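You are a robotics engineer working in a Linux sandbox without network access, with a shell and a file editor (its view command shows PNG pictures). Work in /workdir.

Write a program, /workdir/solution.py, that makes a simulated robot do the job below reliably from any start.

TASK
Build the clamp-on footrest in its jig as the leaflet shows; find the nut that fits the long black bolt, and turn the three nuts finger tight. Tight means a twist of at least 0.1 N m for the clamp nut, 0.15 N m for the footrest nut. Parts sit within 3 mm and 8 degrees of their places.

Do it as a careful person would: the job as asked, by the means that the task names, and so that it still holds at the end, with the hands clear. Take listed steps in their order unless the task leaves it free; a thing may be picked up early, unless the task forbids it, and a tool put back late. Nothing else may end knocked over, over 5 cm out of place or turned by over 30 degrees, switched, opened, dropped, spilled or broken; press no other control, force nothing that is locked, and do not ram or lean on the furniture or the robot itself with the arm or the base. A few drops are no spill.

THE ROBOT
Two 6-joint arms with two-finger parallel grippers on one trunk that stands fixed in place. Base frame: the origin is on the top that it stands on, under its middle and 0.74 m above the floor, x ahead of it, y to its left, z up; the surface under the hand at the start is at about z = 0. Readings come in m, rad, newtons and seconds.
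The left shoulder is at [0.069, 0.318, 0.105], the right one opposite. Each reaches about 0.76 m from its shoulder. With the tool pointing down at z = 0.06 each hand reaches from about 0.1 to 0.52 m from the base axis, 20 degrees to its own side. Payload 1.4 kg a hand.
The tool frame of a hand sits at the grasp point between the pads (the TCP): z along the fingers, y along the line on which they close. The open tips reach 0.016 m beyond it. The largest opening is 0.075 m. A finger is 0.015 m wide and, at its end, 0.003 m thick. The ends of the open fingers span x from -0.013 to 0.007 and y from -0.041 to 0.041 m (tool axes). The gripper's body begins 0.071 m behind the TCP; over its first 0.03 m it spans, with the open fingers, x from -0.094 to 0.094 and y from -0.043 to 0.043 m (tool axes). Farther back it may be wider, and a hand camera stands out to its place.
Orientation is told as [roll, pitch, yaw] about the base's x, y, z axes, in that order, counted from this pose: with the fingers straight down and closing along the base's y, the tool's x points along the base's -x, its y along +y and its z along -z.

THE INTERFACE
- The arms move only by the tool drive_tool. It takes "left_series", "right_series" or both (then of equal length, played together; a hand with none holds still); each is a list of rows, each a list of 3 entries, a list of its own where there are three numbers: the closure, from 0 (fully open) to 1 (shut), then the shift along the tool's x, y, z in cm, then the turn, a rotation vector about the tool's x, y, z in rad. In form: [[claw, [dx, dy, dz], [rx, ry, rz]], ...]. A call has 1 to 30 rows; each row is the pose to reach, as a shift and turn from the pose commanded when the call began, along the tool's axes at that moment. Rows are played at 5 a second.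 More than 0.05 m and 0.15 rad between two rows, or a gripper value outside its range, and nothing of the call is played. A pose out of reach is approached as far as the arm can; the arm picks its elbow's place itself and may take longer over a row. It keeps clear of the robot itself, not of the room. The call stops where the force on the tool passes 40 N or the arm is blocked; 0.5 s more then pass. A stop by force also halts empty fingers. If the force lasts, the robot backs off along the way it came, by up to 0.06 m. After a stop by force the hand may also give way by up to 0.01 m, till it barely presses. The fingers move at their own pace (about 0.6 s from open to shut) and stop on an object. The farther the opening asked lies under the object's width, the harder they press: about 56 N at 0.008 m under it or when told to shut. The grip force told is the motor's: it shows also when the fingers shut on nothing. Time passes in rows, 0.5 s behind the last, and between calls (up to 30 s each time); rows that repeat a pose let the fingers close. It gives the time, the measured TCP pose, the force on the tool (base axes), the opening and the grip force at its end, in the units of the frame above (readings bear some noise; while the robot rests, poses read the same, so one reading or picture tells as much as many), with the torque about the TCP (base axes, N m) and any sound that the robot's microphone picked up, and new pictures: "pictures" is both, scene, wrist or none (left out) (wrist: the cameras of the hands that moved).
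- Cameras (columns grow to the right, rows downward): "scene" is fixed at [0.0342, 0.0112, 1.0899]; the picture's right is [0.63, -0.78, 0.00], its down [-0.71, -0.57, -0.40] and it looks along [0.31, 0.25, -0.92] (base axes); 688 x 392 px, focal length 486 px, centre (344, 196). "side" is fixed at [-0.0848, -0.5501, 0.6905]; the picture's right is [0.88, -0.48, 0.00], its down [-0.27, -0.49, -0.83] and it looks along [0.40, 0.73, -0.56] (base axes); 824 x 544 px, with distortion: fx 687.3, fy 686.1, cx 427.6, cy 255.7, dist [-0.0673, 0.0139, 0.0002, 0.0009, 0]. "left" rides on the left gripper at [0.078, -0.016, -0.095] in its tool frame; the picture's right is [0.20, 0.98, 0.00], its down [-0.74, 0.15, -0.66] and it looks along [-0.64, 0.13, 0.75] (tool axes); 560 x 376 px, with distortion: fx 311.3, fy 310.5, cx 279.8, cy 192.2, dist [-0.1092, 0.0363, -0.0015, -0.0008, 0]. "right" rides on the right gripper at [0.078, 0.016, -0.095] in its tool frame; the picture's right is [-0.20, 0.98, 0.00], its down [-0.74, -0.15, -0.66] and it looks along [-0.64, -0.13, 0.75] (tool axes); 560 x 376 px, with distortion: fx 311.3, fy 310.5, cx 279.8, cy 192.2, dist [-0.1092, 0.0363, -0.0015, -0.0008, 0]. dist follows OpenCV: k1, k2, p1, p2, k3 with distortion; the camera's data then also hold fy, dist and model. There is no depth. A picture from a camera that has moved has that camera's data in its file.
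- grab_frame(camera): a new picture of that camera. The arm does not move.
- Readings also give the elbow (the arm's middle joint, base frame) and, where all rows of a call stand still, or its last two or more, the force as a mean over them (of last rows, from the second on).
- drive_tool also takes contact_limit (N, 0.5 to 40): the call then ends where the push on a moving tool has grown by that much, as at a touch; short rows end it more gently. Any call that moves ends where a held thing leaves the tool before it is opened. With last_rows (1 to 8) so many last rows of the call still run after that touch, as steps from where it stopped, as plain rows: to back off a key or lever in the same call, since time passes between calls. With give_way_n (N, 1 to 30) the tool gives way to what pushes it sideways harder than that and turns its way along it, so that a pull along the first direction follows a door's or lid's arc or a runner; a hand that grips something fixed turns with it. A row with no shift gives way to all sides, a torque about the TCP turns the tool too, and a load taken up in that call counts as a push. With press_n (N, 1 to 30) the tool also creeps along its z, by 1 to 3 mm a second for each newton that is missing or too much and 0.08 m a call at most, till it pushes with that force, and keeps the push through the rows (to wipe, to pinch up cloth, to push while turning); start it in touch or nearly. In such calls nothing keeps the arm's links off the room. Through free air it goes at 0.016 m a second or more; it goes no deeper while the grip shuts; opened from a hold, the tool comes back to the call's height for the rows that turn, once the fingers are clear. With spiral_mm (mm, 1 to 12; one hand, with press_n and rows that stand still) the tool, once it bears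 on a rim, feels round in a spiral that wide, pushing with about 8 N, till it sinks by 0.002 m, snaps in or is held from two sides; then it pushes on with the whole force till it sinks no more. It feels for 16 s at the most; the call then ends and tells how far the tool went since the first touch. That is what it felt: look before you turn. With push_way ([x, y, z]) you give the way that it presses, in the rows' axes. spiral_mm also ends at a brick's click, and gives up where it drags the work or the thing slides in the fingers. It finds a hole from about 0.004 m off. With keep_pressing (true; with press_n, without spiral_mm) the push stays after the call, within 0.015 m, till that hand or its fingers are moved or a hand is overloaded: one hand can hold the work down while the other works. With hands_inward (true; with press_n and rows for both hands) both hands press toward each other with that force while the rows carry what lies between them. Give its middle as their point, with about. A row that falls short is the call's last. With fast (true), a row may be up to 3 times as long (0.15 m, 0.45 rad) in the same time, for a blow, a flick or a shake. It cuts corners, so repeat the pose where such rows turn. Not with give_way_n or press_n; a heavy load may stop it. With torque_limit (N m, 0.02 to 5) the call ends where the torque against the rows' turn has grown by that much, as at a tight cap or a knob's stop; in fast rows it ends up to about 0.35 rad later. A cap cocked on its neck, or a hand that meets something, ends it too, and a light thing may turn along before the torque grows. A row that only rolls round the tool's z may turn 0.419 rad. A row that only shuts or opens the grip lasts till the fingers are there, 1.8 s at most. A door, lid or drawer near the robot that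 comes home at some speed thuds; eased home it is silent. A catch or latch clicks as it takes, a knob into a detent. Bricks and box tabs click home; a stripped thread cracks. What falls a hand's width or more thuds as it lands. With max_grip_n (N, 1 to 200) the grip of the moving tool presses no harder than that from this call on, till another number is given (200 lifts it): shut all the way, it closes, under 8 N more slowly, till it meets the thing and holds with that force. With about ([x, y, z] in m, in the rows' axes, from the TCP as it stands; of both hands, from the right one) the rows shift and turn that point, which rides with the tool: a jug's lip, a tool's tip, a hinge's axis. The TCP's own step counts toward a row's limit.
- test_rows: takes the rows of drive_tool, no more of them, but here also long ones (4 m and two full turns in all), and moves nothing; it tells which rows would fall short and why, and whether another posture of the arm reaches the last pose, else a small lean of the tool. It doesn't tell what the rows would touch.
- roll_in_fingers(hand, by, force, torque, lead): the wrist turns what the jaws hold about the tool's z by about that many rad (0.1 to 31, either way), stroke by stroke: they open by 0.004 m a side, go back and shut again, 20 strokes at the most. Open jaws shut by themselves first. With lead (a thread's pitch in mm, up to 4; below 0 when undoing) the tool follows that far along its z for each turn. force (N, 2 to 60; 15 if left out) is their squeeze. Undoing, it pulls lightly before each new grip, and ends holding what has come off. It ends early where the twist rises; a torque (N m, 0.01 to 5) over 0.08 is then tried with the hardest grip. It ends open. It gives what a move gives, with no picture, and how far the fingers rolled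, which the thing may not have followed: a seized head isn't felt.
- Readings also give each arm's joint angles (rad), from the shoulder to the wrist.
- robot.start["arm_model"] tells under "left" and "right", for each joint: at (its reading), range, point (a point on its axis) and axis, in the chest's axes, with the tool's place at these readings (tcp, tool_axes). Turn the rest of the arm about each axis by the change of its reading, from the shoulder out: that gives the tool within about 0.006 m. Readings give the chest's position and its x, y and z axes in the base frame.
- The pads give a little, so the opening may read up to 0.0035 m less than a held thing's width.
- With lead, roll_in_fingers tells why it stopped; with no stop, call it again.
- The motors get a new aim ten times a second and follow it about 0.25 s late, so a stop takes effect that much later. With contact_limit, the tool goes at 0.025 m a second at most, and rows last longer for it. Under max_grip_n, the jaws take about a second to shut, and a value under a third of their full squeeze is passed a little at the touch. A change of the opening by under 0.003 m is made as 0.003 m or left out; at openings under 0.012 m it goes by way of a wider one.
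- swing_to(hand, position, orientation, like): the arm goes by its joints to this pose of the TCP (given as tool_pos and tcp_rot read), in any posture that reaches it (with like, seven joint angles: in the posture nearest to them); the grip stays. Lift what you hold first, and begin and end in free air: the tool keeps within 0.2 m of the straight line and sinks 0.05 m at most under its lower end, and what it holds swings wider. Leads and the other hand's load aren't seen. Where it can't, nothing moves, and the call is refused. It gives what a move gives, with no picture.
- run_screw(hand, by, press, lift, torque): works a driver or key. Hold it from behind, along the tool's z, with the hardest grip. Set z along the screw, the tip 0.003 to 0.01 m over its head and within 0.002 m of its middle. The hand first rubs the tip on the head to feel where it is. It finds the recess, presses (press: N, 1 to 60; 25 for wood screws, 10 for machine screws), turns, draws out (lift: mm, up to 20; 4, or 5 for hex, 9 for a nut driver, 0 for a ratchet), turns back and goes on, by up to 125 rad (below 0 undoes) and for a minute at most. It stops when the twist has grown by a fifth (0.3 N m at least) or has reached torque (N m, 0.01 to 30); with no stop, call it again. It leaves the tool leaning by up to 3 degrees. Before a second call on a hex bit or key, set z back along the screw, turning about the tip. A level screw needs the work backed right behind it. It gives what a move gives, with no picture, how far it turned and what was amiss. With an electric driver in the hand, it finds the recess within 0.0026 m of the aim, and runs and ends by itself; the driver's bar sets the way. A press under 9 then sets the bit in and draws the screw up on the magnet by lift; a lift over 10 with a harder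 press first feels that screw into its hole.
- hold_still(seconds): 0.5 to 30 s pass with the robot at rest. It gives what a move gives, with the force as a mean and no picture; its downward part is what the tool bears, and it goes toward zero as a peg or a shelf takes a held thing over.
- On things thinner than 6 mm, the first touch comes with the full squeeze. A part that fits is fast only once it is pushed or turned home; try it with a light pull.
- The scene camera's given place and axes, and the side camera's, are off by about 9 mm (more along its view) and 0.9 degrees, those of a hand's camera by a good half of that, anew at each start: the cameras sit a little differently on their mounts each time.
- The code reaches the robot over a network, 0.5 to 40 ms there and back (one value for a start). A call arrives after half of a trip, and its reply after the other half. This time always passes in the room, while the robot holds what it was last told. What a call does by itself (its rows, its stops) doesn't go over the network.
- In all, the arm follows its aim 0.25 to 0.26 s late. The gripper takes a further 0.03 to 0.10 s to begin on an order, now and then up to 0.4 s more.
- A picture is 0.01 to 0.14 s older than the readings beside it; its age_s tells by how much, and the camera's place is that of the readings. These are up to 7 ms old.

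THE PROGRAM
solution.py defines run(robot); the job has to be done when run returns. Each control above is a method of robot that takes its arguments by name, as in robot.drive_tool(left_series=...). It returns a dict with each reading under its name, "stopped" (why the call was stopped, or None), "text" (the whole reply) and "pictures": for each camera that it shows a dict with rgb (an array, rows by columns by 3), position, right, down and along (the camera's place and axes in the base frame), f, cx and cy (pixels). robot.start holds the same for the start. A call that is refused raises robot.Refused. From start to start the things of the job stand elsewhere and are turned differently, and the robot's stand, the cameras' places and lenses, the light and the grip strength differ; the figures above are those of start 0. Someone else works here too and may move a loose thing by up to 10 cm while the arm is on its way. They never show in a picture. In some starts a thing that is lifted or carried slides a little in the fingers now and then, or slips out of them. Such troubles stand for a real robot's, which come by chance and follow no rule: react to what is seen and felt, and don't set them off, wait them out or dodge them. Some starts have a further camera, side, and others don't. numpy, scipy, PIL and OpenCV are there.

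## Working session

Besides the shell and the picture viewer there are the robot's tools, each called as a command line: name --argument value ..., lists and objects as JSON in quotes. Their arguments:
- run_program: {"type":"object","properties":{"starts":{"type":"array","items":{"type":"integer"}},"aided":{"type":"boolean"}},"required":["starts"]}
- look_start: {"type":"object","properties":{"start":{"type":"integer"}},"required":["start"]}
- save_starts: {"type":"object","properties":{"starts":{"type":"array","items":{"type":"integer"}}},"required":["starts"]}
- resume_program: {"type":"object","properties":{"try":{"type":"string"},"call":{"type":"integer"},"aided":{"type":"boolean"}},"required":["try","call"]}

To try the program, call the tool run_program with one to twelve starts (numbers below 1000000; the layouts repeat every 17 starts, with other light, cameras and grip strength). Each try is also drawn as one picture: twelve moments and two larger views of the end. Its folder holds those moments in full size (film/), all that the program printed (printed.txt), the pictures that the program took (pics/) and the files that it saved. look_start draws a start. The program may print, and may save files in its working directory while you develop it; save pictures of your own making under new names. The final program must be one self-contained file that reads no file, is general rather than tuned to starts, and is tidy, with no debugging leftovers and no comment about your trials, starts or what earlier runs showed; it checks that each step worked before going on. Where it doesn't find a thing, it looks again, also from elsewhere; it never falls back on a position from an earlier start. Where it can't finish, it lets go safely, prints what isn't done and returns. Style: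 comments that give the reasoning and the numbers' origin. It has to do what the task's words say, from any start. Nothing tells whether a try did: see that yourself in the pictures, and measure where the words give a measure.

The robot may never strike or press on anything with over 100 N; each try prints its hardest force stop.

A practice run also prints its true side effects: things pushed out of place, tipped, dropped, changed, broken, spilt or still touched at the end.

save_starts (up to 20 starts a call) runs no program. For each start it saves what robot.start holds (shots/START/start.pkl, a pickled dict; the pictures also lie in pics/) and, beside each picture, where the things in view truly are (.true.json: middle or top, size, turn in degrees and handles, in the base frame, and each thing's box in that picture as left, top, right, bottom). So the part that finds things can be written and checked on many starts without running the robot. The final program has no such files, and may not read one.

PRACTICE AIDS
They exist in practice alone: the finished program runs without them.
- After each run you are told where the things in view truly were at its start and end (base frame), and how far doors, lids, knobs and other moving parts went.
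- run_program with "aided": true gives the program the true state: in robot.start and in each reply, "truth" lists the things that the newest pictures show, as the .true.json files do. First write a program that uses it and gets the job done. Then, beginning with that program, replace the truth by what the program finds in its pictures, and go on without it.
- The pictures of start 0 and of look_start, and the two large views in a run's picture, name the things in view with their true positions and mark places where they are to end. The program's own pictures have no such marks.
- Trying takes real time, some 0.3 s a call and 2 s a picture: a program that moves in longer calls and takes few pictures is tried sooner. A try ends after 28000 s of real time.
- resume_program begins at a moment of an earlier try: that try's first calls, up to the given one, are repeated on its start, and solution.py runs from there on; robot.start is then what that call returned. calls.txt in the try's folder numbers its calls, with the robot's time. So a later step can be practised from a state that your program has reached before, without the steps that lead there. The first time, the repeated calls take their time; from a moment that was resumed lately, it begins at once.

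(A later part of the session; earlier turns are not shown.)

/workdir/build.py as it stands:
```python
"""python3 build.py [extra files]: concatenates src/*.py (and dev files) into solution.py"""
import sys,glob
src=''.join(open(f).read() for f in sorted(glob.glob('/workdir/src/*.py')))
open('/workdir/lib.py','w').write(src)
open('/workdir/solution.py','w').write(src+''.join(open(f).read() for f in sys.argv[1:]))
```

```bash
cd /workdir; ls; wc -l src/*; cat mk.sh; cat devrun.py; cat cfg.py
```

```text
__pycache__
build.py
cfg.py
dev.py
devrun.py
e1.py
e2.py
e3.py
e4.py
ed.py
edge.py
exp1.py
exp2.py
exp3.py
exp4.py
exp5.py
exp6.py
fingfit.py
jigfit.py
k1.py
k2.py
k3.py
k4.py
k5.py
kin.py
kinfit.py
lib.py
mk.sh
mont.py
o1
off.py
offl.py
old
p1.py
p2.py
p3.py
p4.py
p5.py
partfit.py
pics
rp.py
runs
ry.py
selfit.py
selfm.pkl
selfx.npy
shapefit.py
shapes.py
shots
solution.py
src
start0
t.py
t10.py
t11.py
t12.py
t13.py
t14.py
t15.py
t16.py
t17.py
t18.py
t19.py
t2.py
t20.py
t21.py
t22.py
t23.py
t24.py
t25.py
t26.py
t3.py
t4.py
t5.py
t6.py
t7.py
t8.py
t9.py
tr.py
truthtab.py
v
vis.py
    88 src/a_geom.py
   189 src/b_shapes.py
    78 src/c_arm.py
   216 src/d_view.py
   307 src/e_hand.py
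   247 src/f_plan.py
   165 src/g_calib.py
   239 src/h_find.py
   155 src/i_grip.py
   340 src/j_work.py
   466 src/k_job.py
  2490 total
#!/bin/bash
# mk.sh [resume checkpoint or -] [last step] [hook]
cd /workdir; r=None; [ -n "$1" ] && [ "$1" != - ] && r="'$1'"
printf "\nRESUME=$r\nLAST=${2:-10}\ndef HOOK(job): ${3:-pass}\n" > cfg.py; python3 build.py devrun.py cfg.py; python3 -c "import ast;ast.parse(open('solution.py').read())"


import sys,time,pickle,os,traceback,builtins; sys.path.insert(0,'/workdir')
import dev
LOG=[]
def note(*a,**k):
    builtins.print(*a,**k,file=LOG[0],flush=True)
    if a and str(a[0]).startswith(('TROUBLE','bring')): builtins.print(str(a[0]),*a[1:])
def print(*a):
    builtins.print(*a,file=LOG[0],flush=True); builtins.print(' '.join(map(str,a))[:90])
def mm(v): return str(np.round(np.asarray(v)*1000,1).tolist()).replace(' ','')
def run(robot):
    LOG[:]=[open('notes.txt','w')]
    robot=dev.Log(robot); np.set_printoptions(suppress=True,linewidth=200)
    try:
        if robot.start['time']>1:
            ck=dev.which(robot.start,RESUME); print('resumed',ck); job=dev.restore(ck,robot,globals()); first=int(ck.split('/s')[1]); dev.upgrade(job,first)
        else:
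            job=Job(robot); job.set_up(); first=0; note('checkpoint 0 call',dev.save(job,robot,'s0'))
        HOOK(job)
        for i in range(first,LAST):
            job.do(job.steps[i]); note('checkpoint',i+1,'call',dev.save(job,robot,'s%d'%(i+1)))
        print('DONE')
    except Trouble as t: print('FAILED',[s.kind for s in job.steps if not s.done][0],t)
    except Exception: builtins.print(traceback.format_exc()[-330:]); return
    job.withdraw()

RESUME=None
LAST=10
def HOOK(job): pass
```

```bash
cd /workdir; cat src/j_work.py
```

```text
# ---------------------------------------------------------------------------------- handling parts

# Things of much the same size and colour are told apart by comparing how well each would fit.
RIVALS = {kind: group for group in (("washer", *SILVER_NUTS), ("clamp nut", "puck")) for kind in group}
LEAST_SCORE = 0.33                      # parts score 0.4 to 0.9 from near, and clutter up to 0.3
LIFT = np.array([0, 5, 20, 35]) * MM    # the way up from the table that has to be free
PARKED = np.array([-0.8, -0.3, 1.75, 1.2, PI / 2, 0])       # folded up, and turned to its own side


class Workshop:
    """The two hands, what they know of the table, and how they find, take and put down parts."""

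    def __init__(self, robot):
        self.robot = robot
        self.hands = [Hand(robot, side) for side in ("left", "right")]
        self.hand, self.helper = self.hands     # one builds; the other watches, and hands over what is out of reach
        self.hand.other, self.helper.other = self.helper, self.hand
        self.bench = Bench(self.hands)
        self.jig = None
        self.seated = []        # the parts in the jig
        self.spurned = []       # poses of the tool at which a grasp has failed
        self.failed = []        # and the kinds and places of the things that were to be grasped
        self.last_seen = {}     # for each kind, where to begin looking if it is gone
        self.ghosts = []        # things that were thought to be there, but did not show from near
        self.home = None        # the pose from which the held part was taken, if it may go back there
        self.lying = None       # and how it rested there
        self.bare = None        # points of the table with nothing near

    def park(self, hand):
        self.bench.travel(hand, PARKED, opening=OPEN)

    def jig_places(self):
        """Where the jig may be: as the scene camera shows it, then with the arm out of its way, then as the hand does."""
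        for _ in range(2):
            yield from jig_guesses([View(self.robot.grab_frame(camera="scene")["pictures"]["scene"])])
            self.park(self.hand)
        sweep = grid(np.arange(-1.5, 1.3, 0.45), [-0.2], [1.45], [1.3], [PI / 2], (-1, 1))
        yield from jig_guesses(views_from(self.bench, self.hand, sweep))

    def find_jig(self):
        """Find the jig and calibrate the building hand on it. Returns the views of it."""
        for guess in self.jig_places():
            try:
                views = jig_views(self.bench, self.hand, guess, 14)
                self.jig = Thing("jig", calibrate(self.hand, views, guess, False), JIG)
                return views
            except Trouble as trouble:
                print("Looking elsewhere for the jig:", trouble)
        raise Trouble("no jig is to be seen")

    def look_over_table(self):
        """Find the jig, the leaflets and the parts."""
        bench, hand = self.bench, self.hand
        self.park(self.helper)
        views = self.find_jig()
        bench.things, centre = [self.jig], self.jig.T[:3, 3]
        views += survey(bench, hand, hand.arm.base, 0.15, views)
        bench.things += [thing for thing in find(Chart(bench, views, hand.arm.base, 0.17), ["bolt"], self.known())
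                         if thing.score > 0.5]
        note("near bolt", [(mm(t.centre), t.score) for t in bench.things[1:]])
        bench.lean = np.inf
        views += survey(bench, hand, centre, 0.42, views)
        chart = Chart(bench, views, centre, 0.45)
        leaflets = [thing for thing in chart.peaks("leaflet", np.eye(4), np.arange(-0.24, 0.25, 0.03), 6)
                    if thing.T[0, 3] > 0.33 and thing.score > 0.3]
        bench.leaflets, bench.things = leaflets or bench.leaflets, [self.jig]
        bench.things += find(chart, [*GRIPS, "clamp nut", "oversize nut", "undersize nut"], self.known())
        self.bare = chart.bare()

    def calibrate_helper(self):
        self.park(self.hand)
        calibrate(self.helper, jig_views(self.bench, self.helper, self.jig.T, 10), self.jig.T, True)
        self.park(self.helper)

    def known(self):
        return self.bench.fixed + self.bench.leaflets + self.bench.things

    def loose(self, kind):
        return [thing for thing in self.bench.things if thing.kind == kind and thing not in self.seated]

    def near(self, point, radius=0.1):
        return [thing for thing in self.bench.things if norm((thing.centre - point)[:2]) < radius + thing.shape.radius]

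    def close_views(self, hand, point, count):
        return views_from(self.bench, hand, self.bench.postures_to_see(hand, point, count))

    def suspects(self, kind):
        """What may be a loose thing of this kind: the known ones, then what shows round where it was, wider and wider."""
        hand, bench = self.hand, self.bench
        rivals = [thing for other in RIVALS.get(kind, ()) for thing in self.loose(other) if thing.rests and not thing.sure]
        yield from dict.fromkeys(sorted(self.loose(kind), key=self.failures) + rivals)
        centre, views = self.last_seen.get(kind, self.jig.T[:3, 3]) * (1, 1, 0), []
        for centre, radius in ((centre, 0.14), (centre, 0.28), (self.jig.T[:3, 3], 0.5)):
            views += self.close_views(hand, centre, 2)
            views += survey(bench, hand, centre, radius, views)
            # What has only been seen from afar may have been mistaken, and be what is sought.
            known = [thing for thing in self.known() if thing.sure or thing.rests is None or radius < 0.2]
            found = candidates(Chart(bench, views, centre, radius + 0.04), kind, known, True)
            for thing in found:
                thing.score -= 0.3 * sum(ghost.kind == kind and overlap(ghost, thing) for ghost in self.ghosts)
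            found = sorted(found, key=lambda thing: -thing.score)[:3]
            note("seek", kind, radius, len(views), [(mm(t.centre), round(float(t.score), 2)) for t in found])
            yield from (thing for thing in found if thing.score > 0.35)

    def failures(self, thing):
        """How many grasps have failed at a thing."""
        return sum(kind == thing.kind and norm(at - thing.centre) < 0.008 for kind, at in self.failed)

    def seek(self, kind):
        """A loose thing of this kind, seen from near. After two failed grasps at one, a better one is sought."""
        doubtful = None
        for suspect in self.suspects(kind):
            if suspect.kind == kind and suspect in self.bench.things:
                self.last_seen[kind] = suspect.centre
            thing = self.inspect(self.hand, suspect)
            if thing and thing.kind == kind:
                if self.failures(thing) != 2:
                    return thing
                doubtful = doubtful or thing
        if doubtful not in self.bench.things:
            raise Trouble(f"no {kind} is to be seen")
        return doubtful

    def inspect(self, hand, suspect):
        """Look at a loose thing from near. Returns what is there, with its pose measured, or None."""
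        bench = self.bench
        views = self.close_views(hand, suspect.centre, 3)
        if not views:
            views = survey(bench, hand, suspect.centre, 0.04, [])
        if suspect in bench.things:
            bench.things.remove(suspect)
        others = [other for other in self.near(suspect.centre) if other.rests is None or not overlap(other, suspect)]
        trials = [refine(kind, suspect.place, suspect.rests if kind == suspect.kind else
                         laid_out(kind) + fallen(kind) * int(tilt_of(suspect.rest) > 1), views, others)
                  for kind in RIVALS.get(suspect.kind, [suspect.kind])]
        thing = max(trials, key=lambda trial: trial.score)
        note("inspect", suspect.kind, len(views), np.round([t.score for t in trials], 2), thing.kind, mm(thing.T[:3, 3]), tilt_of(thing.T).round(2))
        if thing.score < LEAST_SCORE:
            self.ghosts.append(suspect)
            return None
        (thing.T,), _ = measure(views, [thing], [freedom(thing)], pivots=[pose(thing.centre)])
        if LOOKS[thing.kind][1] == PI / 3 and abs(thing.T[2, 2]) > 0.99:      # a hexagon's turn shows only faintly
            thing.T = max(thing.T @ about("z", np.arange(-PI / 6, PI / 6, PI / 48)),
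                          key=lambda T: agreement(Thing(thing.kind, T), views, others))
        thing.sure = True
        bench.things = [thing] + [other for other in bench.things
                                  if other.rests is None or not overlap(other, thing, 3 * MM if other.sure else 1 * MM)]
        if thing.kind in BLOCKS and thing.T[2, 3] > 0.002 and not self.loose(BLOCKS[thing.kind]):
            bench.things += filter(None, [find_block(thing, yaw_of(self.jig.T) + PI / 2, views, others)])
            note(" block", [(round(b.score, 2), mm((inv(self.jig.T) @ b.T)[:2, 3])) for b in self.loose(BLOCKS[thing.kind])])
        return thing

    @staticmethod
    def holds(thing):
        """The ways to take hold of a thing, the better first: the poses that it may be taken to have, and grips."""
        if tilt_of(thing.T) < 1:
            yield thing.T @ twins(thing.kind), grips(thing.kind)
        yield thing.T[None], rough_grips(thing)

    def take(self, hand, thing, T, grip, width, lift=LIFT[-1]):
        """Take a thing, which is at the pose T (its own or a twin of that), and lift it."""
        bench, opening = self.bench, width + 2 * GAP
        top = apply(T, thing.shape.corners)[:, 2].max() - (T @ grip)[2, 3] + TIP
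        over = hand.solve(up(np.linspace(top + 0.018, 0.02, 8)) @ T @ grip)
        good = (hand.arm.room(over) > 0.03) & (bench.clearance(hand, over, opening) > 0.003)
        hand.grip(opening)
        try:
            bench.travel(hand, over[good.argmax() if good.any() else -1])
            part = self.grasp(hand, thing, T, grip, width)
        except Trouble:
            self.spurned.append(T @ grip)
            self.failed.append((thing.kind, thing.centre))
            self.let_go(hand, opening)
            raise
        bench.things.remove(thing)
        hand.held, hand.held_width = Thing(thing.kind, inv(hand.tool) @ part), hand.width
        hand.held.T[1, 3] -= hand.held.centre[1]         # closing has drawn it to the middle
        if thing.kind == "rubber":      # its grooves, 9 mm apart, show from so near
            hand.held.shape = rubber_shape(hand.width / MM, range(9, 64, 9))
        self.home = part if tilt_of(part) < 0.01 and thing not in self.seated else None
        self.lying = lying_of(thing)
        hand.rise(lift)
        self.look_at_held(hand)

    def grasp(self, hand, thing, T, grip, width):
        """From just over a thing, go down and shut the fingers on it. Returns its pose."""
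        # From here the camera shows how the fingers stand to it, whatever the arm's errors are.
        view, part = hand.look_close(), Thing(thing.kind, T)
        others = [other for other in self.near(thing.centre) if other is not thing]
        part.T, score = scan(part, [view], square(5 * MM, 0.5 * MM), others=others)
        note(" over", round(score, 2), mm((part.T - T)[:3, 3]))
        self.robot.note("over", view=view.T, part=(part.kind, part.T), T=T, tool=hand.tool, mount=hand.mount(), width=hand.width)
        if score > 0.6 * thing.score:
            part.T = locate(part, [view], [1 * MM, 1 * MM, 0, 0, 0, 0.03], (2, 2), others)
        elif self.failures(thing):      # it has been found here again, so it only shows badly from above
            part.T = T
        else:
            raise Trouble(f"the {thing.kind} has moved")
        grasp = part.T @ grip
        hand.glide(up(0.008) @ grasp)
        hand.settle(up(0.008) @ grasp, 1 * MM, tries=2)
        hand.glide(grasp, 2 * MM)
        if thing.kind == "washer":      # it is thinner than the arm's error, so the fingers feel for the table
            hand.glide(up(-3 * MM) @ grasp, 1.5 * MM, free=False)
        else:
            hand.settle(grasp, 0.8 * MM, tries=3, free=False)
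        note(" at", mm((hand.tool - grasp)[:3, 3]))
        if hand.tool[2, 3] > grasp[2, 3] + 5 * MM:
            raise Trouble(f"something is in the fingers' way at the {thing.kind}")
        width -= 2 * abs(apply(inv(grip), thing.shape.centre[None])[0, 1])
        self.shut(hand, thing.kind, width)
        least, most = 0.6 * width - 1 * MM, width + 2.5 * MM
        if thing.kind == "footrest nut" and width < 20 * MM:
            # By its flats it reads 1 mm under its width, and the other silver nuts differ from it by 2.5 mm or more.
            least, most = width - 2.3 * MM, width + 1.2 * MM
        if not least < hand.width < most:
            raise Trouble(f"the fingers missed the {thing.kind}: they read {hand.width / MM:.1f} mm")
        return part.T

    @staticmethod
    def shut(hand, kind, width):
        """Shut the fingers on a part. Where they meet a nut's flange, they try again a little higher."""
        hand.grip(0, SQUEEZE.get(kind, 200))
        for _ in range(2):
            if "nut" in kind and width + 2 * MM < hand.width < width + 8 * MM:
                note("  flange", hand.width)
                hand.grip(width + 2 * GAP)
                hand.glide(up(2 * MM) @ hand.tool, free=False)
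                hand.grip(0)

    @staticmethod
    def still_held(hand):
        if hand.width < hand.held_width - 3 * MM:
            raise Trouble(f"the {hand.held.kind} has slipped out")

    def look_at_held(self, hand):
        """See whether the held part has slid down. More than that cannot be told from one picture."""
        self.still_held(hand)
        part, views = Thing(hand.held.kind, hand.tool @ hand.held.T, hand.held.shape), [hand.look_close()]
        near = scan(part, views, square(1 * MM, 0.5 * MM, np.arange(-4, 4.1, 0.5) * MM))
        far = scan(part, views, still_gripped(part, hand.tool, hand.width, square(1 * MM, 0.5 * MM, np.arange(-30, 0, 0.5) * MM)))
        note(" held %.2f %.2f" % (near[1], far[1]), mm((near[0] - part.T)[2, 3]), mm((far[0] - part.T)[2, 3]))
        if far[1] > near[1] + 0.05:
            hand.held.T = inv(hand.tool) @ far[0]

    def let_go(self, hand, opening, height=0.035):
        hand.grip(opening)
        hand.held = None
        hand.rise(height)

    def put_downs(self, hand, kind, seat, lying, drops=(0, 4, 8, 14)):
        """Stacks of poses in which a part may be put on the bare table, with how it then rests; the handiest first.

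        Best is upright, with a turn to the building arm like that in its seat, so that one grip serves for
        both; else it is put as it was lying. Where the fingertips reach below it, it is let go a little higher.
        """
        spots, chosen = np.c_[self.bare, np.full(len(self.bare), 0.005)], []
        room = SHAPES[kind].radius + 0.025
        for thing in self.known():
            spots = spots[thing.shape.distance(apply(inv(thing.T), spots), room + 0.01) > room]
        cost = sum((norm(spots[:, :2] - other.arm.base, axis=1) - 0.28) ** 2 for other in (hand, self.hand))
        cost += 0.1 * norm(spots - self.jig.T[:3, 3], axis=1) ** 2
        for _ in range(min(len(spots), 8)):
            chosen.append(spots[cost.argmin()] * (1, 1, 0))
            cost[norm(spots - chosen[-1], axis=1) < 0.05] += 1
        rests = [resting(kind)] + fallen(kind)[:1] * ("nut" in kind)        # an upturned nut is righted in two steps
        if tilt_of(lying) > 0.1:        # a part that leans on its block falls flat when it is put down so
            rests.insert(len(rests) * int(tilt_of(lying) > 1), lying)
        for rest, drop, spread, spot in itertools.product(rests, drops, (0.45, PI), chosen):
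            round_arm = [np.arctan2(*(point[:2] - self.hand.arm.base)[::-1]) for point in (spot, seat[:3, 3])]
            yaws = np.arange(0, 2 * PI, PI / 12)
            yaws = yaws[abs(wrap(yaws, LOOKS[kind][1] or PI / 12)) <= spread] + yaw_of(seat) + round_arm[0] - round_arm[1]
            yield pose(spot + (0, 0, drop * MM)) @ about("z", yaws) @ rest, rest

    def put_aside(self, hand, seat):
        """Put the held part down: back where it was, or else wherever that can be done."""
        kind, shape = hand.held.kind, SHAPES[hand.held.kind]
        home = [] if self.home is None else [(self.home[None], resting(kind))]
        # If it has slid or swung too far in the fingers for anything else, it goes down as it hangs now.
        hanging = resting(kind, pose(turn=turn_of(hand.tool @ hand.held.T)))
        for poses, rest in itertools.chain(home, self.put_downs(hand, kind, seat, self.lying),
                                           self.put_downs(hand, kind, seat, hanging, (0, 8, 16, 24, 32))):
            plan = plan_grip(self.bench, hand, (inv(hand.held.T)[None], np.full(1, hand.width), np.zeros(1)),
                             [raised(poses, LIFT + 2 * MM)])
            if plan:
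                break
        else:
            raise Trouble(f"there is no place to put the {kind} down")
        T = poses[plan[3][0]]
        note("put down", kind, mm(T[:3, 3]), tilt_of(T).round(2))
        self.bench.travel(hand, hand.solve(up(0.025) @ T @ inv(hand.held.T)))
        self.look_at_held(hand)
        hand.glide(up(0.006) @ T @ inv(hand.held.T), free=False)
        hand.glide(up(-0.001) @ T @ inv(hand.held.T), 2 * MM, free=False)
        thing = Thing(kind, pose((hand.tool @ hand.held.T - T)[:3, 3] * (1, 1, 0)) @ T)
        thing.rests = laid_out(kind) + fallen(kind) * ("nut" in kind or tilt_of(T) > 0.1)
        thing.rest = min(thing.rests, key=lambda other: norm((other - rest)[2, :3]))
        self.bench.things.insert(0, thing)
        self.let_go(hand, hand.width + 2 * GAP, apply(T, shape.corners)[:, 2].max() - hand.tool[2, 3] + 0.035)

    def bring(self, hand, thing, seat):
        """Put a thing that cannot be taken straight to its seat where it can. Returns whether this hand could."""
        for here, choices in self.holds(thing):
            start = raised(here, LIFT)
            if plan_grip(self.bench, hand, choices, [start], self.spurned):
                for poses, _ in self.put_downs(hand, thing.kind, seat, lying_of(thing)):
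                    plan = plan_grip(self.bench, hand, choices, [start, raised(poses, LIFT)], self.spurned)
                    if plan:
                        _, grip, width, (i, _) = plan
                        note("bring", hand.side, thing.kind, "%.2f" % plan[0], "lean %.2f" % tilt_of(here[i] @ grip @ DOWN))
                        self.take(hand, thing, here[i], grip, width)
                        self.home = None
                        self.put_aside(hand, seat)
                        return True
        return False

    def fetch(self, kind, ways):
        """Take a part so that it can go along one of these ways, which is returned; regrip it first if need be."""
        hand, helper = self.hand, self.helper
        for regrips in range(4):
            thing, plan = self.seek(kind), None
            here, choices = next(self.holds(thing))
            if tilt_of(thing.T) < 1 or kind == "U-bolt":    # what has fallen over is stood up first, if it can stand
                plan = plan_grip(self.bench, hand, choices, [raised(here, LIFT), ways], self.spurned)
            good = plan and (plan[0] < 2.5 or regrips or kind == "U-bolt")
            if not good and self.bring(hand, thing, ways[0, 0]):
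                continue
            if plan:
                cost, grip, width, (i, k) = plan
                note(kind, "plan %.2f pitch %.1f" % (cost, -np.arctan2(-grip[2, 0], -grip[2, 2])), mm(grip[:3, 3]))
                self.take(hand, thing, here[i], grip, width)
                return ways[k]
            self.park(hand)
            thing = self.inspect(helper, thing)
            if not thing or not self.bring(helper, thing, ways[0, 0]):
                break
            self.park(helper)
        raise Trouble(f"the {kind} is out of reach")
```

```bash
cd /workdir; cat src/k_job.py
```

```text
# ---------------------------------------------------------------------------------- the job

class Step:
    """A part's seat in the jig (y and z in mm, turn in degrees), what it goes onto, and the heights
    (mm, of its origin in the jig) at which it meets the top of that and has to be lined up."""

    def __init__(self, kind, y, z, yaw, *stops):
        self.kind, self.stops = kind, stops
        self.seat = pose((0, y * MM, z * MM)) @ about("z", np.radians(yaw))
        self.thing = None       # the part, once it is in
        self.aim = None         # the pose that it was last meant to have there
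        self.stuck = False      # whether it sits too high or aslant
        self.done = False


TRIES = 5
LEG_TOP, BOLT_TOP = 72.3, 151.5
# Nuts: the thread's pitch, how far they slide onto its tip, and the twist to stop at, which is twice
# what is asked: the torque's reading errs by up to 0.1 N m, and the pads give way at about 0.5 N m.
THREADS = {"clamp nut": (1.25 * MM, 3.1 * MM, 0.25), "footrest nut": (1.75 * MM, 4.4 * MM, 0.35)}
# Where to try a hole, from where the pictures show it: twice there, then on a ring round it.
POKES = np.vstack([np.zeros((2, 3)), ring(1.7, 0, n=7)[np.arange(7) * 3 % 7]]) * MM
TWISTS = np.array([0, 0, 0, 0, 0.25, -0.25, 0.5, 0.12, -0.12])      # and the bolt's head, in other turns


def leaflet_steps():
    return [Step("bolt", POST_Y, 46.5, 0, (54, None)),
            Step("U-bolt", U_Y, 11.3, 90, (31, None)),
            Step("tube", U_Y, 33.9, 0, (LEG_TOP + 8, "U-bolt")),
            Step("saddle", U_Y, 42, 90, (LEG_TOP, "U-bolt")),
            Step("bracket", 1, 56, -90, (BOLT_TOP, "bolt"), (LEG_TOP, "U-bolt")),
            Step("clamp nut", U_Y - LEG, 62, 0, (LEG_TOP, "U-bolt")),
            Step("clamp nut", U_Y + LEG, 62, 0, (LEG_TOP, "U-bolt")),
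            Step("rubber", POST_Y, 61.5, 0, (BOLT_TOP, "bolt")),
            Step("washer", POST_Y, 133.5, 0, (BOLT_TOP, "bolt")),
            Step("footrest nut", POST_Y, 136.5, 0, (BOLT_TOP, "bolt"))]


class Job(Workshop):

    def __init__(self, robot):
        super().__init__(robot)
        self.steps = leaflet_steps()

    def alike(self, step):
        return [other for other in self.steps if other.kind == step.kind]

    def part(self, kind):
        return next((thing for thing in self.seated if thing.kind == kind), None)

    def ways(self, step):
        """The ways into its seat, one for each turn that a part may have there."""
        seats = self.jig.T @ step.seat @ twins(step.kind)
        entry = step.stops[0][0] * MM - step.seat[2, 3]
        if step.kind not in THREADS:
            return raised(seats, np.r_[0, np.linspace(5 * MM, entry + 0.012, 5)])
        # A nut may have any turn, and there has to be room to start it by a sixth of a turn.
        seats = self.jig.T @ step.seat @ about("z", np.arange(0, 2 * PI, PI / 12)) @ up(entry - THREADS[step.kind][1])
        return seats[:, None] @ np.concatenate([up([0, 0.005, 0.016]), about("z", [-PI / 6, -PI / 3])])

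    def sight(self, onto=None, touching=False, guided=False):
        """Measure the held part, the tool and what the part goes onto against the jig, with both hands' cameras.

        guided: the part is already on its rods or in its socket, where it cannot swing.
        """
        hand, held, helper = self.hand, self.hand.held, self.helper
        self.still_held(hand)
        targets = [onto] if onto else []
        anchors = [thing for thing in [self.jig, *self.seated] if thing is not onto]
        doubts = [[0.5 * MM, 0.3 * MM, 0.5 * MM, 0.01, 0.01, 0.015]] + [[0.3 * MM] * 2 + [0] + [0.005] * 3] * len(targets)
        views = [hand.look_close(), helper.look()]
        believed = np.array([view.T for view in views])
        cameras = inv([hand.error, helper.error]) @ believed
        # The part is first taken to be where it was, and is only sought elsewhere if that fits worse than it did.
        for search in (False, True):
            views[0].T, views[1].T = cameras
            tool = cameras[0] @ inv(hand.mount())
            views[1].screens = hand.screens(inv(cameras[1]) @ tool)
            part = Thing(held.kind, tool @ held.T, held.shape)
            if search:
                part.T = between_pads(part, views, tool, hand.width, anchors + targets, touching)
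            poses, cameras = measure(views, [part, *targets], doubts, anchors, (6, 5, 4, 3, 2, 2)[2 * search:], part,
                                     [tool @ up(0.008)] + [thing.T for thing in targets])
            part.T, views[0].T, views[1].T = poses[0], *cameras
            score = scan(part, views, np.zeros((1, 3)))[1]
            if guided or 0 < held.score < score + 0.05:
                break
        before = held.T
        held.T, held.score = hand.mount() @ inv(cameras[0]) @ part.T, score
        if onto:
            onto.T = poses[1]
        hand.error, helper.error = believed @ inv(cameras)
        note(" sight %.2f" % held.score, "S" * int(search), mm((held.T - before)[:3, 3]), mm(turn_of(held.T @ inv(before))), "arm", mm((hand.error @ poses[0] - poses[0])[:3, 3]), mm((helper.error @ poses[0] - poses[0])[:3, 3]))
        self.robot.note("sight2", before=before, believed=believed, width=hand.width, score=held.score, onto=bool(onto), touching=touching, cameras=cameras, part=(part.kind, poses[0]), things=[(t.kind, t.T) for t in anchors + targets], mount=hand.mount())

    def tool_for(self, T):
        """Where to send the tool, for the held part to get to T."""
        return self.hand.error @ T @ inv(self.hand.held.T)

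    def install(self, step):
        """Take a part from the table to its seat; a nut only onto the tip of its thread."""
        hand, bench, kind = self.hand, self.bench, step.kind
        seat = self.lift_off(step) if step.thing else self.fetch(kind, self.ways(step))[0]
        hand.error = self.helper.error = np.eye(4)
        hover = step.stops[0][0] * MM + 0.012 - seat[2, 3]
        # It may slide down on the way, so it arrives as much higher as the arm allows.
        path = hand.solve(self.tool_for(up(np.r_[hover - 0.012, 0, hover + np.arange(0, 0.03, 0.005)]) @ seat))
        path = path[np.cumprod(hand.arm.room(path) > 0.02).astype(bool)]
        if len(path) < 3:
            raise Trouble(f"the {kind} has slid too far in the fingers")
        bench.travel(hand, path[-1])
        bench.travel(self.helper, bench.posture_to_watch(self.helper, hand, path[[0, 1, -1]]))
        step.aim = seat
        for height, onto in step.stops:
            seat = self.enter(seat, height * MM, self.part(onto), THREADS[kind][1] if kind in THREADS else 6 * MM)
        step.aim = self.start_nut(step) if kind in THREADS else self.push_home(seat)
        self.let_go(hand, hand.width + 2 * GAP, hover + 0.03)
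        self.check(step)
        if not step.thing or step.stuck:
            raise Trouble(f"the {kind} is not in its seat")

    def lift_off(self, step):
        """Take a part that is stuck in the jig out again. Returns its seat."""
        thing, seat = step.thing, self.expected(step)
        lift = step.stops[0][0] * MM + 0.012 - thing.T[2, 3]
        ways = raised(thing.T @ twins(step.kind), np.r_[0, np.linspace(5 * MM, lift, 5)])
        plan = plan_grip(self.bench, self.hand, grips(step.kind), [ways], self.spurned)
        if not plan:
            raise Trouble(f"the {step.kind} is stuck where it cannot be gripped")
        _, grip, width, (i,) = plan
        try:
            self.take(self.hand, thing, ways[i, 0], grip, width, lift)
        finally:
            if self.hand.held:
                self.seated.remove(thing)
                step.thing = None
        return seat @ twins(step.kind)[i]

    def push_home(self, seat):
        """Lower the held part to its seat, or as near as the fingers can follow it, and return its pose."""
        hand = self.hand
        for _ in range(2):
            goals = up(np.arange(0, 0.01, 1 * MM)) @ seat
            free = self.bench.clearance(hand, hand.solve(goals @ inv(hand.held.T))) > -0.5 * MM
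            goal = goals[free.argmax()]
            self.lower(self.tool_for(goal), 2 * MM, (0, 1, 2))
            self.sight(guided=True)
            T = inv(hand.error) @ hand.tool @ hand.held.T
            note(" down", free.argmax(), mm((inv(seat) @ T)[:3, 3]), mm(turn_of(inv(seat) @ T)), hand.reply["left_force"])
            if T[2, 3] < goal[2, 3] + 3 * MM:
                return T
            hand.rise(3 * MM)       # pressing locks a part that is cocked on its rods
        if T[2, 3] > seat[2, 3] + 25 * MM:       # over less, it is left to slide home by itself
            raise Trouble(f"the {hand.held.kind} does not go down")
        return T

    def lined_up(self, seat, height, onto):
        """The pose in which a part, with its origin at this height, is in line with the top of what it goes onto."""
        T = up(height - seat[2, 3]) @ seat
        if onto is None:
            return T
        meant = self.jig.T @ next(step.seat for step in self.steps if step.thing is onto)
        top = onto.T @ up(onto.shape.corners[:, 2].max())
        turn = 0 if onto.kind == "bolt" or self.part("bracket") else wrap(yaw_of(onto.T) - yaw_of(meant), PI)
        return pose(top[:3, 3] * (1, 1, 0)) @ about("z", turn) @ pose(-meant[:3, 3] * (1, 1, 0)) @ T

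    def enter(self, meant, height, onto, depth):
        """Line the held part up just over this height, and lower it by the depth past there. Returns its seat.

        Where it meets a rim, it is lifted and tried a little aside: dragged, it would take the loose bolt along.
        """
        hand, slack = self.hand, min(3 * MM, depth - 1.3 * MM)
        hole = inv(meant) @ (*(onto.T if onto else meant)[:2, 3], meant[2, 3], 1)

        def tool_for(gap):
            return self.tool_for(pose(aside) @ self.lined_up(seat, height + gap, onto))

        def miss(gap):
            return ((tool_for(gap) - hand.tool) @ hand.held.T @ hole)[:3]

        self.sight(onto)
        for aside, twist in zip(POKES, TWISTS * (hand.held.kind == "bolt")):
            seat = meant @ about("z", twist)
            # The joints stick and slip, so that a millimetre is about as near as they get.
            for gap, within in np.array([(9, 2.5), (3, 0.7), (3, 0.9), (3, 1.1), (3, 1.4)]) * MM:
                if norm(miss(gap) * (1, 1, 0.3 * (gap < 5 * MM))) > within:
                    hand.settle(tool_for(gap), 0.6 * within, (hand.held.T @ hole)[:3], 3)
                    self.sight(onto)
                    note("  miss", mm(miss(gap)))
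            through = self.lower(tool_for(-depth), slack, (0, 1))
            self.sight(onto, touching=True)
            note("  in", through, mm(aside), mm(miss(-depth)))
            if through and -miss(-depth)[2] < slack + 1 * MM:
                return seat
            hand.rise(miss(6 * MM)[2] + 2 * MM)
        raise Trouble(f"the {hand.held.kind} does not go in")

    def lower(self, T, within, radii):
        """Lower the tool to T and press lightly; where the part catches, work it round in circles of these radii (mm).

        The arm gives by about 1.5 mm a newton, so the way is gone in pieces, to press with 10 N at most.
        """
        hand, start = self.hand, self.hand.tool
        off = inv(start) @ T
        pieces = int(norm(off[:3, 3]) / 0.014) + 1
        for k in range(1, pieces + 1):
            goal = moved(start, np.r_[off[:3, 3], turn_of(off)] * k / pieces)
            slack = within if k == pieces else 4 * MM
            hand.glide(up(-1.5 * MM * (k == pieces)) @ goal, 2 * MM, free=False)
            for radius in radii:
                if hand.tool[2, 3] < goal[2, 3] + slack:
                    break
                note("  caught", mm((hand.tool - goal)[:3, 3]), radius, hand.reply["left_force"])
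                press = max(hand.tool[2, 3] - 5 * MM, goal[2, 3] - 3 * MM) - goal[2, 3]
                a = np.linspace(0, 4 * PI, 21)[:-1]
                r = radius * MM * np.sin(a / 4) ** 0.5
                circles = pose(np.c_[r * np.cos(a), r * np.sin(a), np.full(len(a), press)])
                hand.follow(hand.solve(circles @ goal)[::1 if radius else 8], free=False)
                hand.glide(up(-1.5 * MM * (k == pieces)) @ goal, 2 * MM, free=False)
            if hand.tool[2, 3] > goal[2, 3] + slack:
                return False
        return True

    def expected(self, step):
        """Where a part in the jig should be: in its seat, turned as it was put in; a nut on its thread."""
        seats, T = self.jig.T @ step.seat @ twins(step.kind), step.thing.T if step.thing else step.aim
        if step.kind in THREADS:
            return pose((*seats[0, :2, 3], T[2, 3])) @ about("z", yaw_of(T))
        return seats[norm(turn_of(inv(seats) @ T), axis=1).argmin()]

    def look_in_jig(self, step, count):
        """Look at a step's part from a few sides, and measure all that is in the jig, starting from where it should be."""
        thing, views = step.thing, self.close_views(self.hand, step.thing.centre, count)
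        if not views:
            raise Trouble(f"the {step.kind} cannot be looked at")
        for other in self.steps:
            if other.thing:
                other.thing.T = self.expected(other)
        earlier = [other for other in self.seated if other is not thing]
        doubt = [1 * MM] * 3 + [0.015, 0.015, 0.03]
        _, cameras = measure(views, earlier, [doubt] * len(earlier), [self.jig], (6, 4, 3, 2))
        for view, T in zip(views, cameras):
            view.T = T
        heights = np.arange(step.seat[2, 3] - 3 * MM, step.stops[0][0] * MM + 2 * MM, 1 * MM) - thing.T[2, 3]
        turns = about("z", np.arange(-2, 3) * PI / 15) if LOOKS[step.kind][1] == PI / 3 else [np.eye(4)]
        thing.T, _ = scan(thing, views, square(3 * MM, 1 * MM, heights), turns, [self.jig, *earlier])
        poses, cameras = measure(views, self.seated, [doubt] * len(self.seated), [self.jig], (3, 3, 2, 2))
        for item, T in zip([*self.seated, *views], [*poses, *cameras]):
            item.T = T
        thing.score = scan(thing, views, square(0.5 * MM, 0.5 * MM), others=[self.jig, *earlier])[1]
        if step.kind == "washer":       # the bare rubber has much the same edges, but is 0.9 dark against 0.2 to 0.5
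            face = apply(thing.T, ring(11.5, 3) * MM)
            thing.score *= np.mean([view.read(colours(view)[..., DARK], view.project(face)) for view in views]) < 0.8
        self.robot.note("check", cameras=cameras, things=[(t.kind, t.T) for t in [self.jig, *self.seated]], kind=thing.kind)
        note(" seated %s %.2f" % (step.kind, thing.score), mm((inv(self.jig.T @ step.seat) @ thing.T)[:3, 3]), "tilt %.2f" % tilt_of(thing.T))

    def check(self, step):
        """Find out whether a step's part is in the jig, and whether it is down. Bad news takes a second, closer look."""
        self.park(self.helper)
        if not step.thing:
            step.thing = Thing(step.kind, self.expected(step))
            self.bench.things.append(step.thing)
            self.seated.append(step.thing)
        thing, first = step.thing, step.thing.T
        for count in (3, 5):
            thing.T = first
            self.look_in_jig(step, count)
            high = thing.T[2, 3] - step.seat[2, 3] > 2.5 * MM or tilt_of(thing.T) > 0.07
            step.stuck = high and step.kind not in THREADS
            if thing.score > LEAST_SCORE and not step.stuck:
                return
        if thing.score < LEAST_SCORE:
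            self.bench.things.remove(thing)
            self.seated.remove(thing)
            step.thing = None

    def start_nut(self, step):
        """Give the held nut its first turn, pressing it lightly onto the thread. Returns its pose."""
        hand = self.hand
        nut = hand.tool @ hand.held.T
        axis = pose(nut[:3, 3]) @ about("z", yaw_of(nut))
        path = hand.solve(up(-2 * MM) @ axis @ about("z", -np.arange(1, 19) * PI / 27) @ inv(hand.held.T))
        free = (hand.arm.room(path) > 0.02) & (self.bench.clearance(hand, path, hand.width + 2 * GAP) > 0)
        path = path[np.cumprod(free).astype(bool)]
        if len(path):
            hand.follow(path, free=False)
        note(" nut on", mm(inv(self.jig.T) @ inv(hand.error) @ nut[:, 3]), len(path))
        place = (inv(hand.error) @ nut)[:3, 3] - (0, 0, THREADS[step.kind][0] * len(path) / 54)
        return pose(place) @ about("z", yaw_of(inv(hand.error) @ hand.tool @ hand.held.T))

    def strokes(self, step):
        """The grip with which a nut can be turned farthest at a time, its width, and the turns from and to."""
        hand, nut = self.hand, step.thing
        yaws, lowest = np.arange(0, 2 * PI, PI / 36), (self.jig.T @ step.seat)[2, 3]
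        poses = up([min(lowest - nut.T[2, 3], 0), 0, 0.014])[:, None] @ pose(nut.T[:3, 3]) @ about("z", yaws)
        best = -np.inf,
        for grip, width, cost in zip(*grips(step.kind)):
            q = hand.solve(poses @ grip)
            free = (hand.arm.room(q) > 0.06).all(0)
            for level in q:
                free[free] = self.bench.clearance(hand, level[free], width + 2 * GAP, skip=[nut]) > 1 * MM
            runs, count = ndimage.label(np.tile(free, 2))
            for run in range(1, count + 1):
                first, last = np.flatnonzero(runs == run)[[0, -1]] * PI / 36
                merit = min(last - first, PI + 0.1) - 4 * cost
                if merit > best[0] and last - first > PI / 3 + 0.15:
                    trim = max(last - first - PI - 0.1, 0) / 2
                    best = merit, grip, width, last - trim, first + trim
        if len(best) == 1:
            raise Trouble(f"there is no room to turn the {step.kind}")
        note(" strokes pitch %.1f" % -np.arctan2(-best[1][2, 0], -best[1][2, 2]), np.round(best[3:], 2))
        return best[1:]

    def turn_nut(self, step, most):
        """Turn a nut down by up to so many radians. Returns how far it went, and whether it is tight."""
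        hand, nut = self.hand, step.thing
        pitch, _, twist = THREADS[step.kind]
        grip, width, high, low = self.strokes(step)
        opening, turned, tight, error = width + 2 * GAP, 0, False, None

        def tool_for(yaw, rise=0):
            return pose(nut.T[:3, 3] + np.outer(rise, (0, 0, 1))) @ about("z", yaw) @ grip

        while turned < most - 0.05 and not tight:
            start = high - (high - yaw_of(nut.T)) % (PI / 3)        # the fingers meet two flats
            hand.grip(opening)
            if error is None:
                self.bench.travel(hand, hand.solve(tool_for(start, 0.014)[0]))
                view = hand.look_close()
                _, (camera,) = measure([view], [], [], [self.jig, *self.seated])
                error = view.T @ inv(camera)
                hand.glide(error @ tool_for(start)[0], 3 * MM)
            else:
                now = start - (start - end) % (2 * PI)
                hand.follow(hand.solve(error @ tool_for(np.linspace(now, start, int((start - now) / 0.12) + 2)[1:])))
            hand.settle(error @ tool_for(start)[0], 1.2 * MM, tries=2)
            self.shut(hand, step.kind, width)
            if hand.width < width - 4 * MM:
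                raise Trouble(f"the {step.kind} is not on its thread")
            w0 = hand.width
            yaws = np.linspace(start, max(low, start - most + turned), 30)
            yaws = np.linspace(start, yaws[-1], int((start - yaws[-1]) / 0.1) + 2)[1:]
            try:
                hand.follow(hand.solve(error @ tool_for(yaws, (yaws - start) * pitch / (2 * PI) - 0.5 * MM)),
                            free=False, torque_limit=twist)
            except Stopped as stop:
                note(stop)
                tight = True
            end = start - wrap(start - yaw_of(inv(error) @ hand.tool @ inv(grip)) - 2) - 2
            turned += start - end
            nut.T = pose(nut.T[:3, 3] - (0, 0, (start - end) * pitch / (2 * PI))) @ about("z", end)
            note("  T %.2f z%.1f w%.1f/%.1f m%.2f" % (start - end, nut.T[2, 3] * 1000, w0 * 1000, hand.width * 1000, hand.reply["left_moment"][2]), end="")
        self.let_go(hand, opening, 0.03)
        note("")
        return turned, tight

    def tighten(self, steps):
        """Run nuts down to their seats, and then tighten them by turns, so that the clamp stays level."""
        def above(step):
            return step.thing.T[2, 3] - step.seat[2, 3]

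        def check(step):
            self.check(step)
            if not step.thing:
                raise Trouble(f"the {step.kind} is not on its thread")

        for step in steps:
            self.turn_nut(step, 2 * PI * above(step) / THREADS[step.kind][0] - PI)
            check(step)
        settled = 0
        for step in steps * 8:
            turned, tight = self.turn_nut(step, 2 * PI)
            settled = settled + 1 if tight and turned < 0.5 else int(tight)
            if settled >= 2:
                break
            if above(step) < -2 * MM:
                check(step)
        else:
            raise Trouble(f"the {step.kind} does not get tight")
        for step in steps:
            check(step)
            if above(step) > 2.5 * MM:
                raise Trouble(f"the {step.kind} binds before it is down")

    def advance(self, step):
        """Get a step done from wherever it stands. Like nuts are tightened when the last of them is on."""
        alike = self.alike(step)
        for other in alike[:alike.index(step) + 1]:
            if not other.thing or other.stuck:
                self.install(other)
        self.hand.floor = 0.09          # with the bolt in its place, the rubber is the tallest loose part
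        if step is alike[-1]:
            if step.kind in THREADS:
                self.tighten(alike)
            for other in alike:
                other.done = True

    def recover(self, step):
        """Get the hands empty and into free air, and see what has become of the step's part."""
        self.free_hands(step)
        for other in self.alike(step):
            if other.aim is not None:       # what slips out over its seat may well fall into it
                self.check(other)

    def free_hands(self, step):
        if not self.helper.held and self.bench.lowest(self.helper, self.helper.q[None])[0] > 0.08:
            self.park(self.helper)
        for hand in self.hands:
            if hand.held:
                hand.grip(0, SQUEEZE.get(hand.held.kind, 200))
                if hand.width < hand.held_width - 3 * MM:
                    self.last_seen[hand.held.kind] = hand.tool[:3, 3]
                    note("TROUBLE dropped at", mm(hand.tool[:3, 3]))
                    self.let_go(hand, hand.held_width + 2 * GAP, 0.02)
            if hand.held:
                hand.rise(0.11 if norm((hand.tool - self.jig.T)[:2, 3]) < 0.1 else 0.02)
                self.put_aside(hand, self.jig.T @ step.seat)
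                for other in self.alike(step):
                    other.aim = other.thing and other.aim
            elif self.bench.clearance(hand, hand.q, floor=0.06)[0] < 0.008:
                self.let_go(hand, hand.width + 2 * GAP * (hand.opening == 0))
        self.park(self.helper)

    def attempt(self, action, recover):
        """Do something, and try again after trouble."""
        for tries in range(TRIES):
            try:
                if tries:
                    recover()
                return action()
            except Trouble as trouble:
                print("Trouble:", trouble)
        raise Trouble(f"given up after {TRIES} tries")

    def set_up(self):
        for action in (self.look_over_table, self.calibrate_helper):
            self.attempt(action, lambda: [hand.rise(0.02) for hand in self.hands])

    def do(self, step):
        self.attempt(lambda: self.advance(step), lambda: self.recover(step))

    def withdraw(self):
        """End with the hands empty and clear of the work."""
        step = next((step for step in self.steps if not step.done), self.steps[-1])
        try:
            self.attempt(lambda: (self.free_hands(step), self.park(self.hand)),
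                         lambda: [hand.rise(0.02) for hand in self.hands])
        except Trouble:
            for hand in self.hands:
                if hand.held:
                    print(f"The {hand.side} hand keeps hold of the {hand.held.kind}: it cannot be put down safely.")


def run(robot):
    job = Job(robot)
    try:
        job.set_up()
        for step in job.steps:
            job.do(step)
    except Exception as error:      # whatever it is, the hands have to be got clear
        print("Stopped:", error)
    job.withdraw()
    left = [step.kind for step in job.steps if not step.done]
    print("Not done: " + ", ".join(left) if left else "The footrest is built, and its three nuts are tight.")
```

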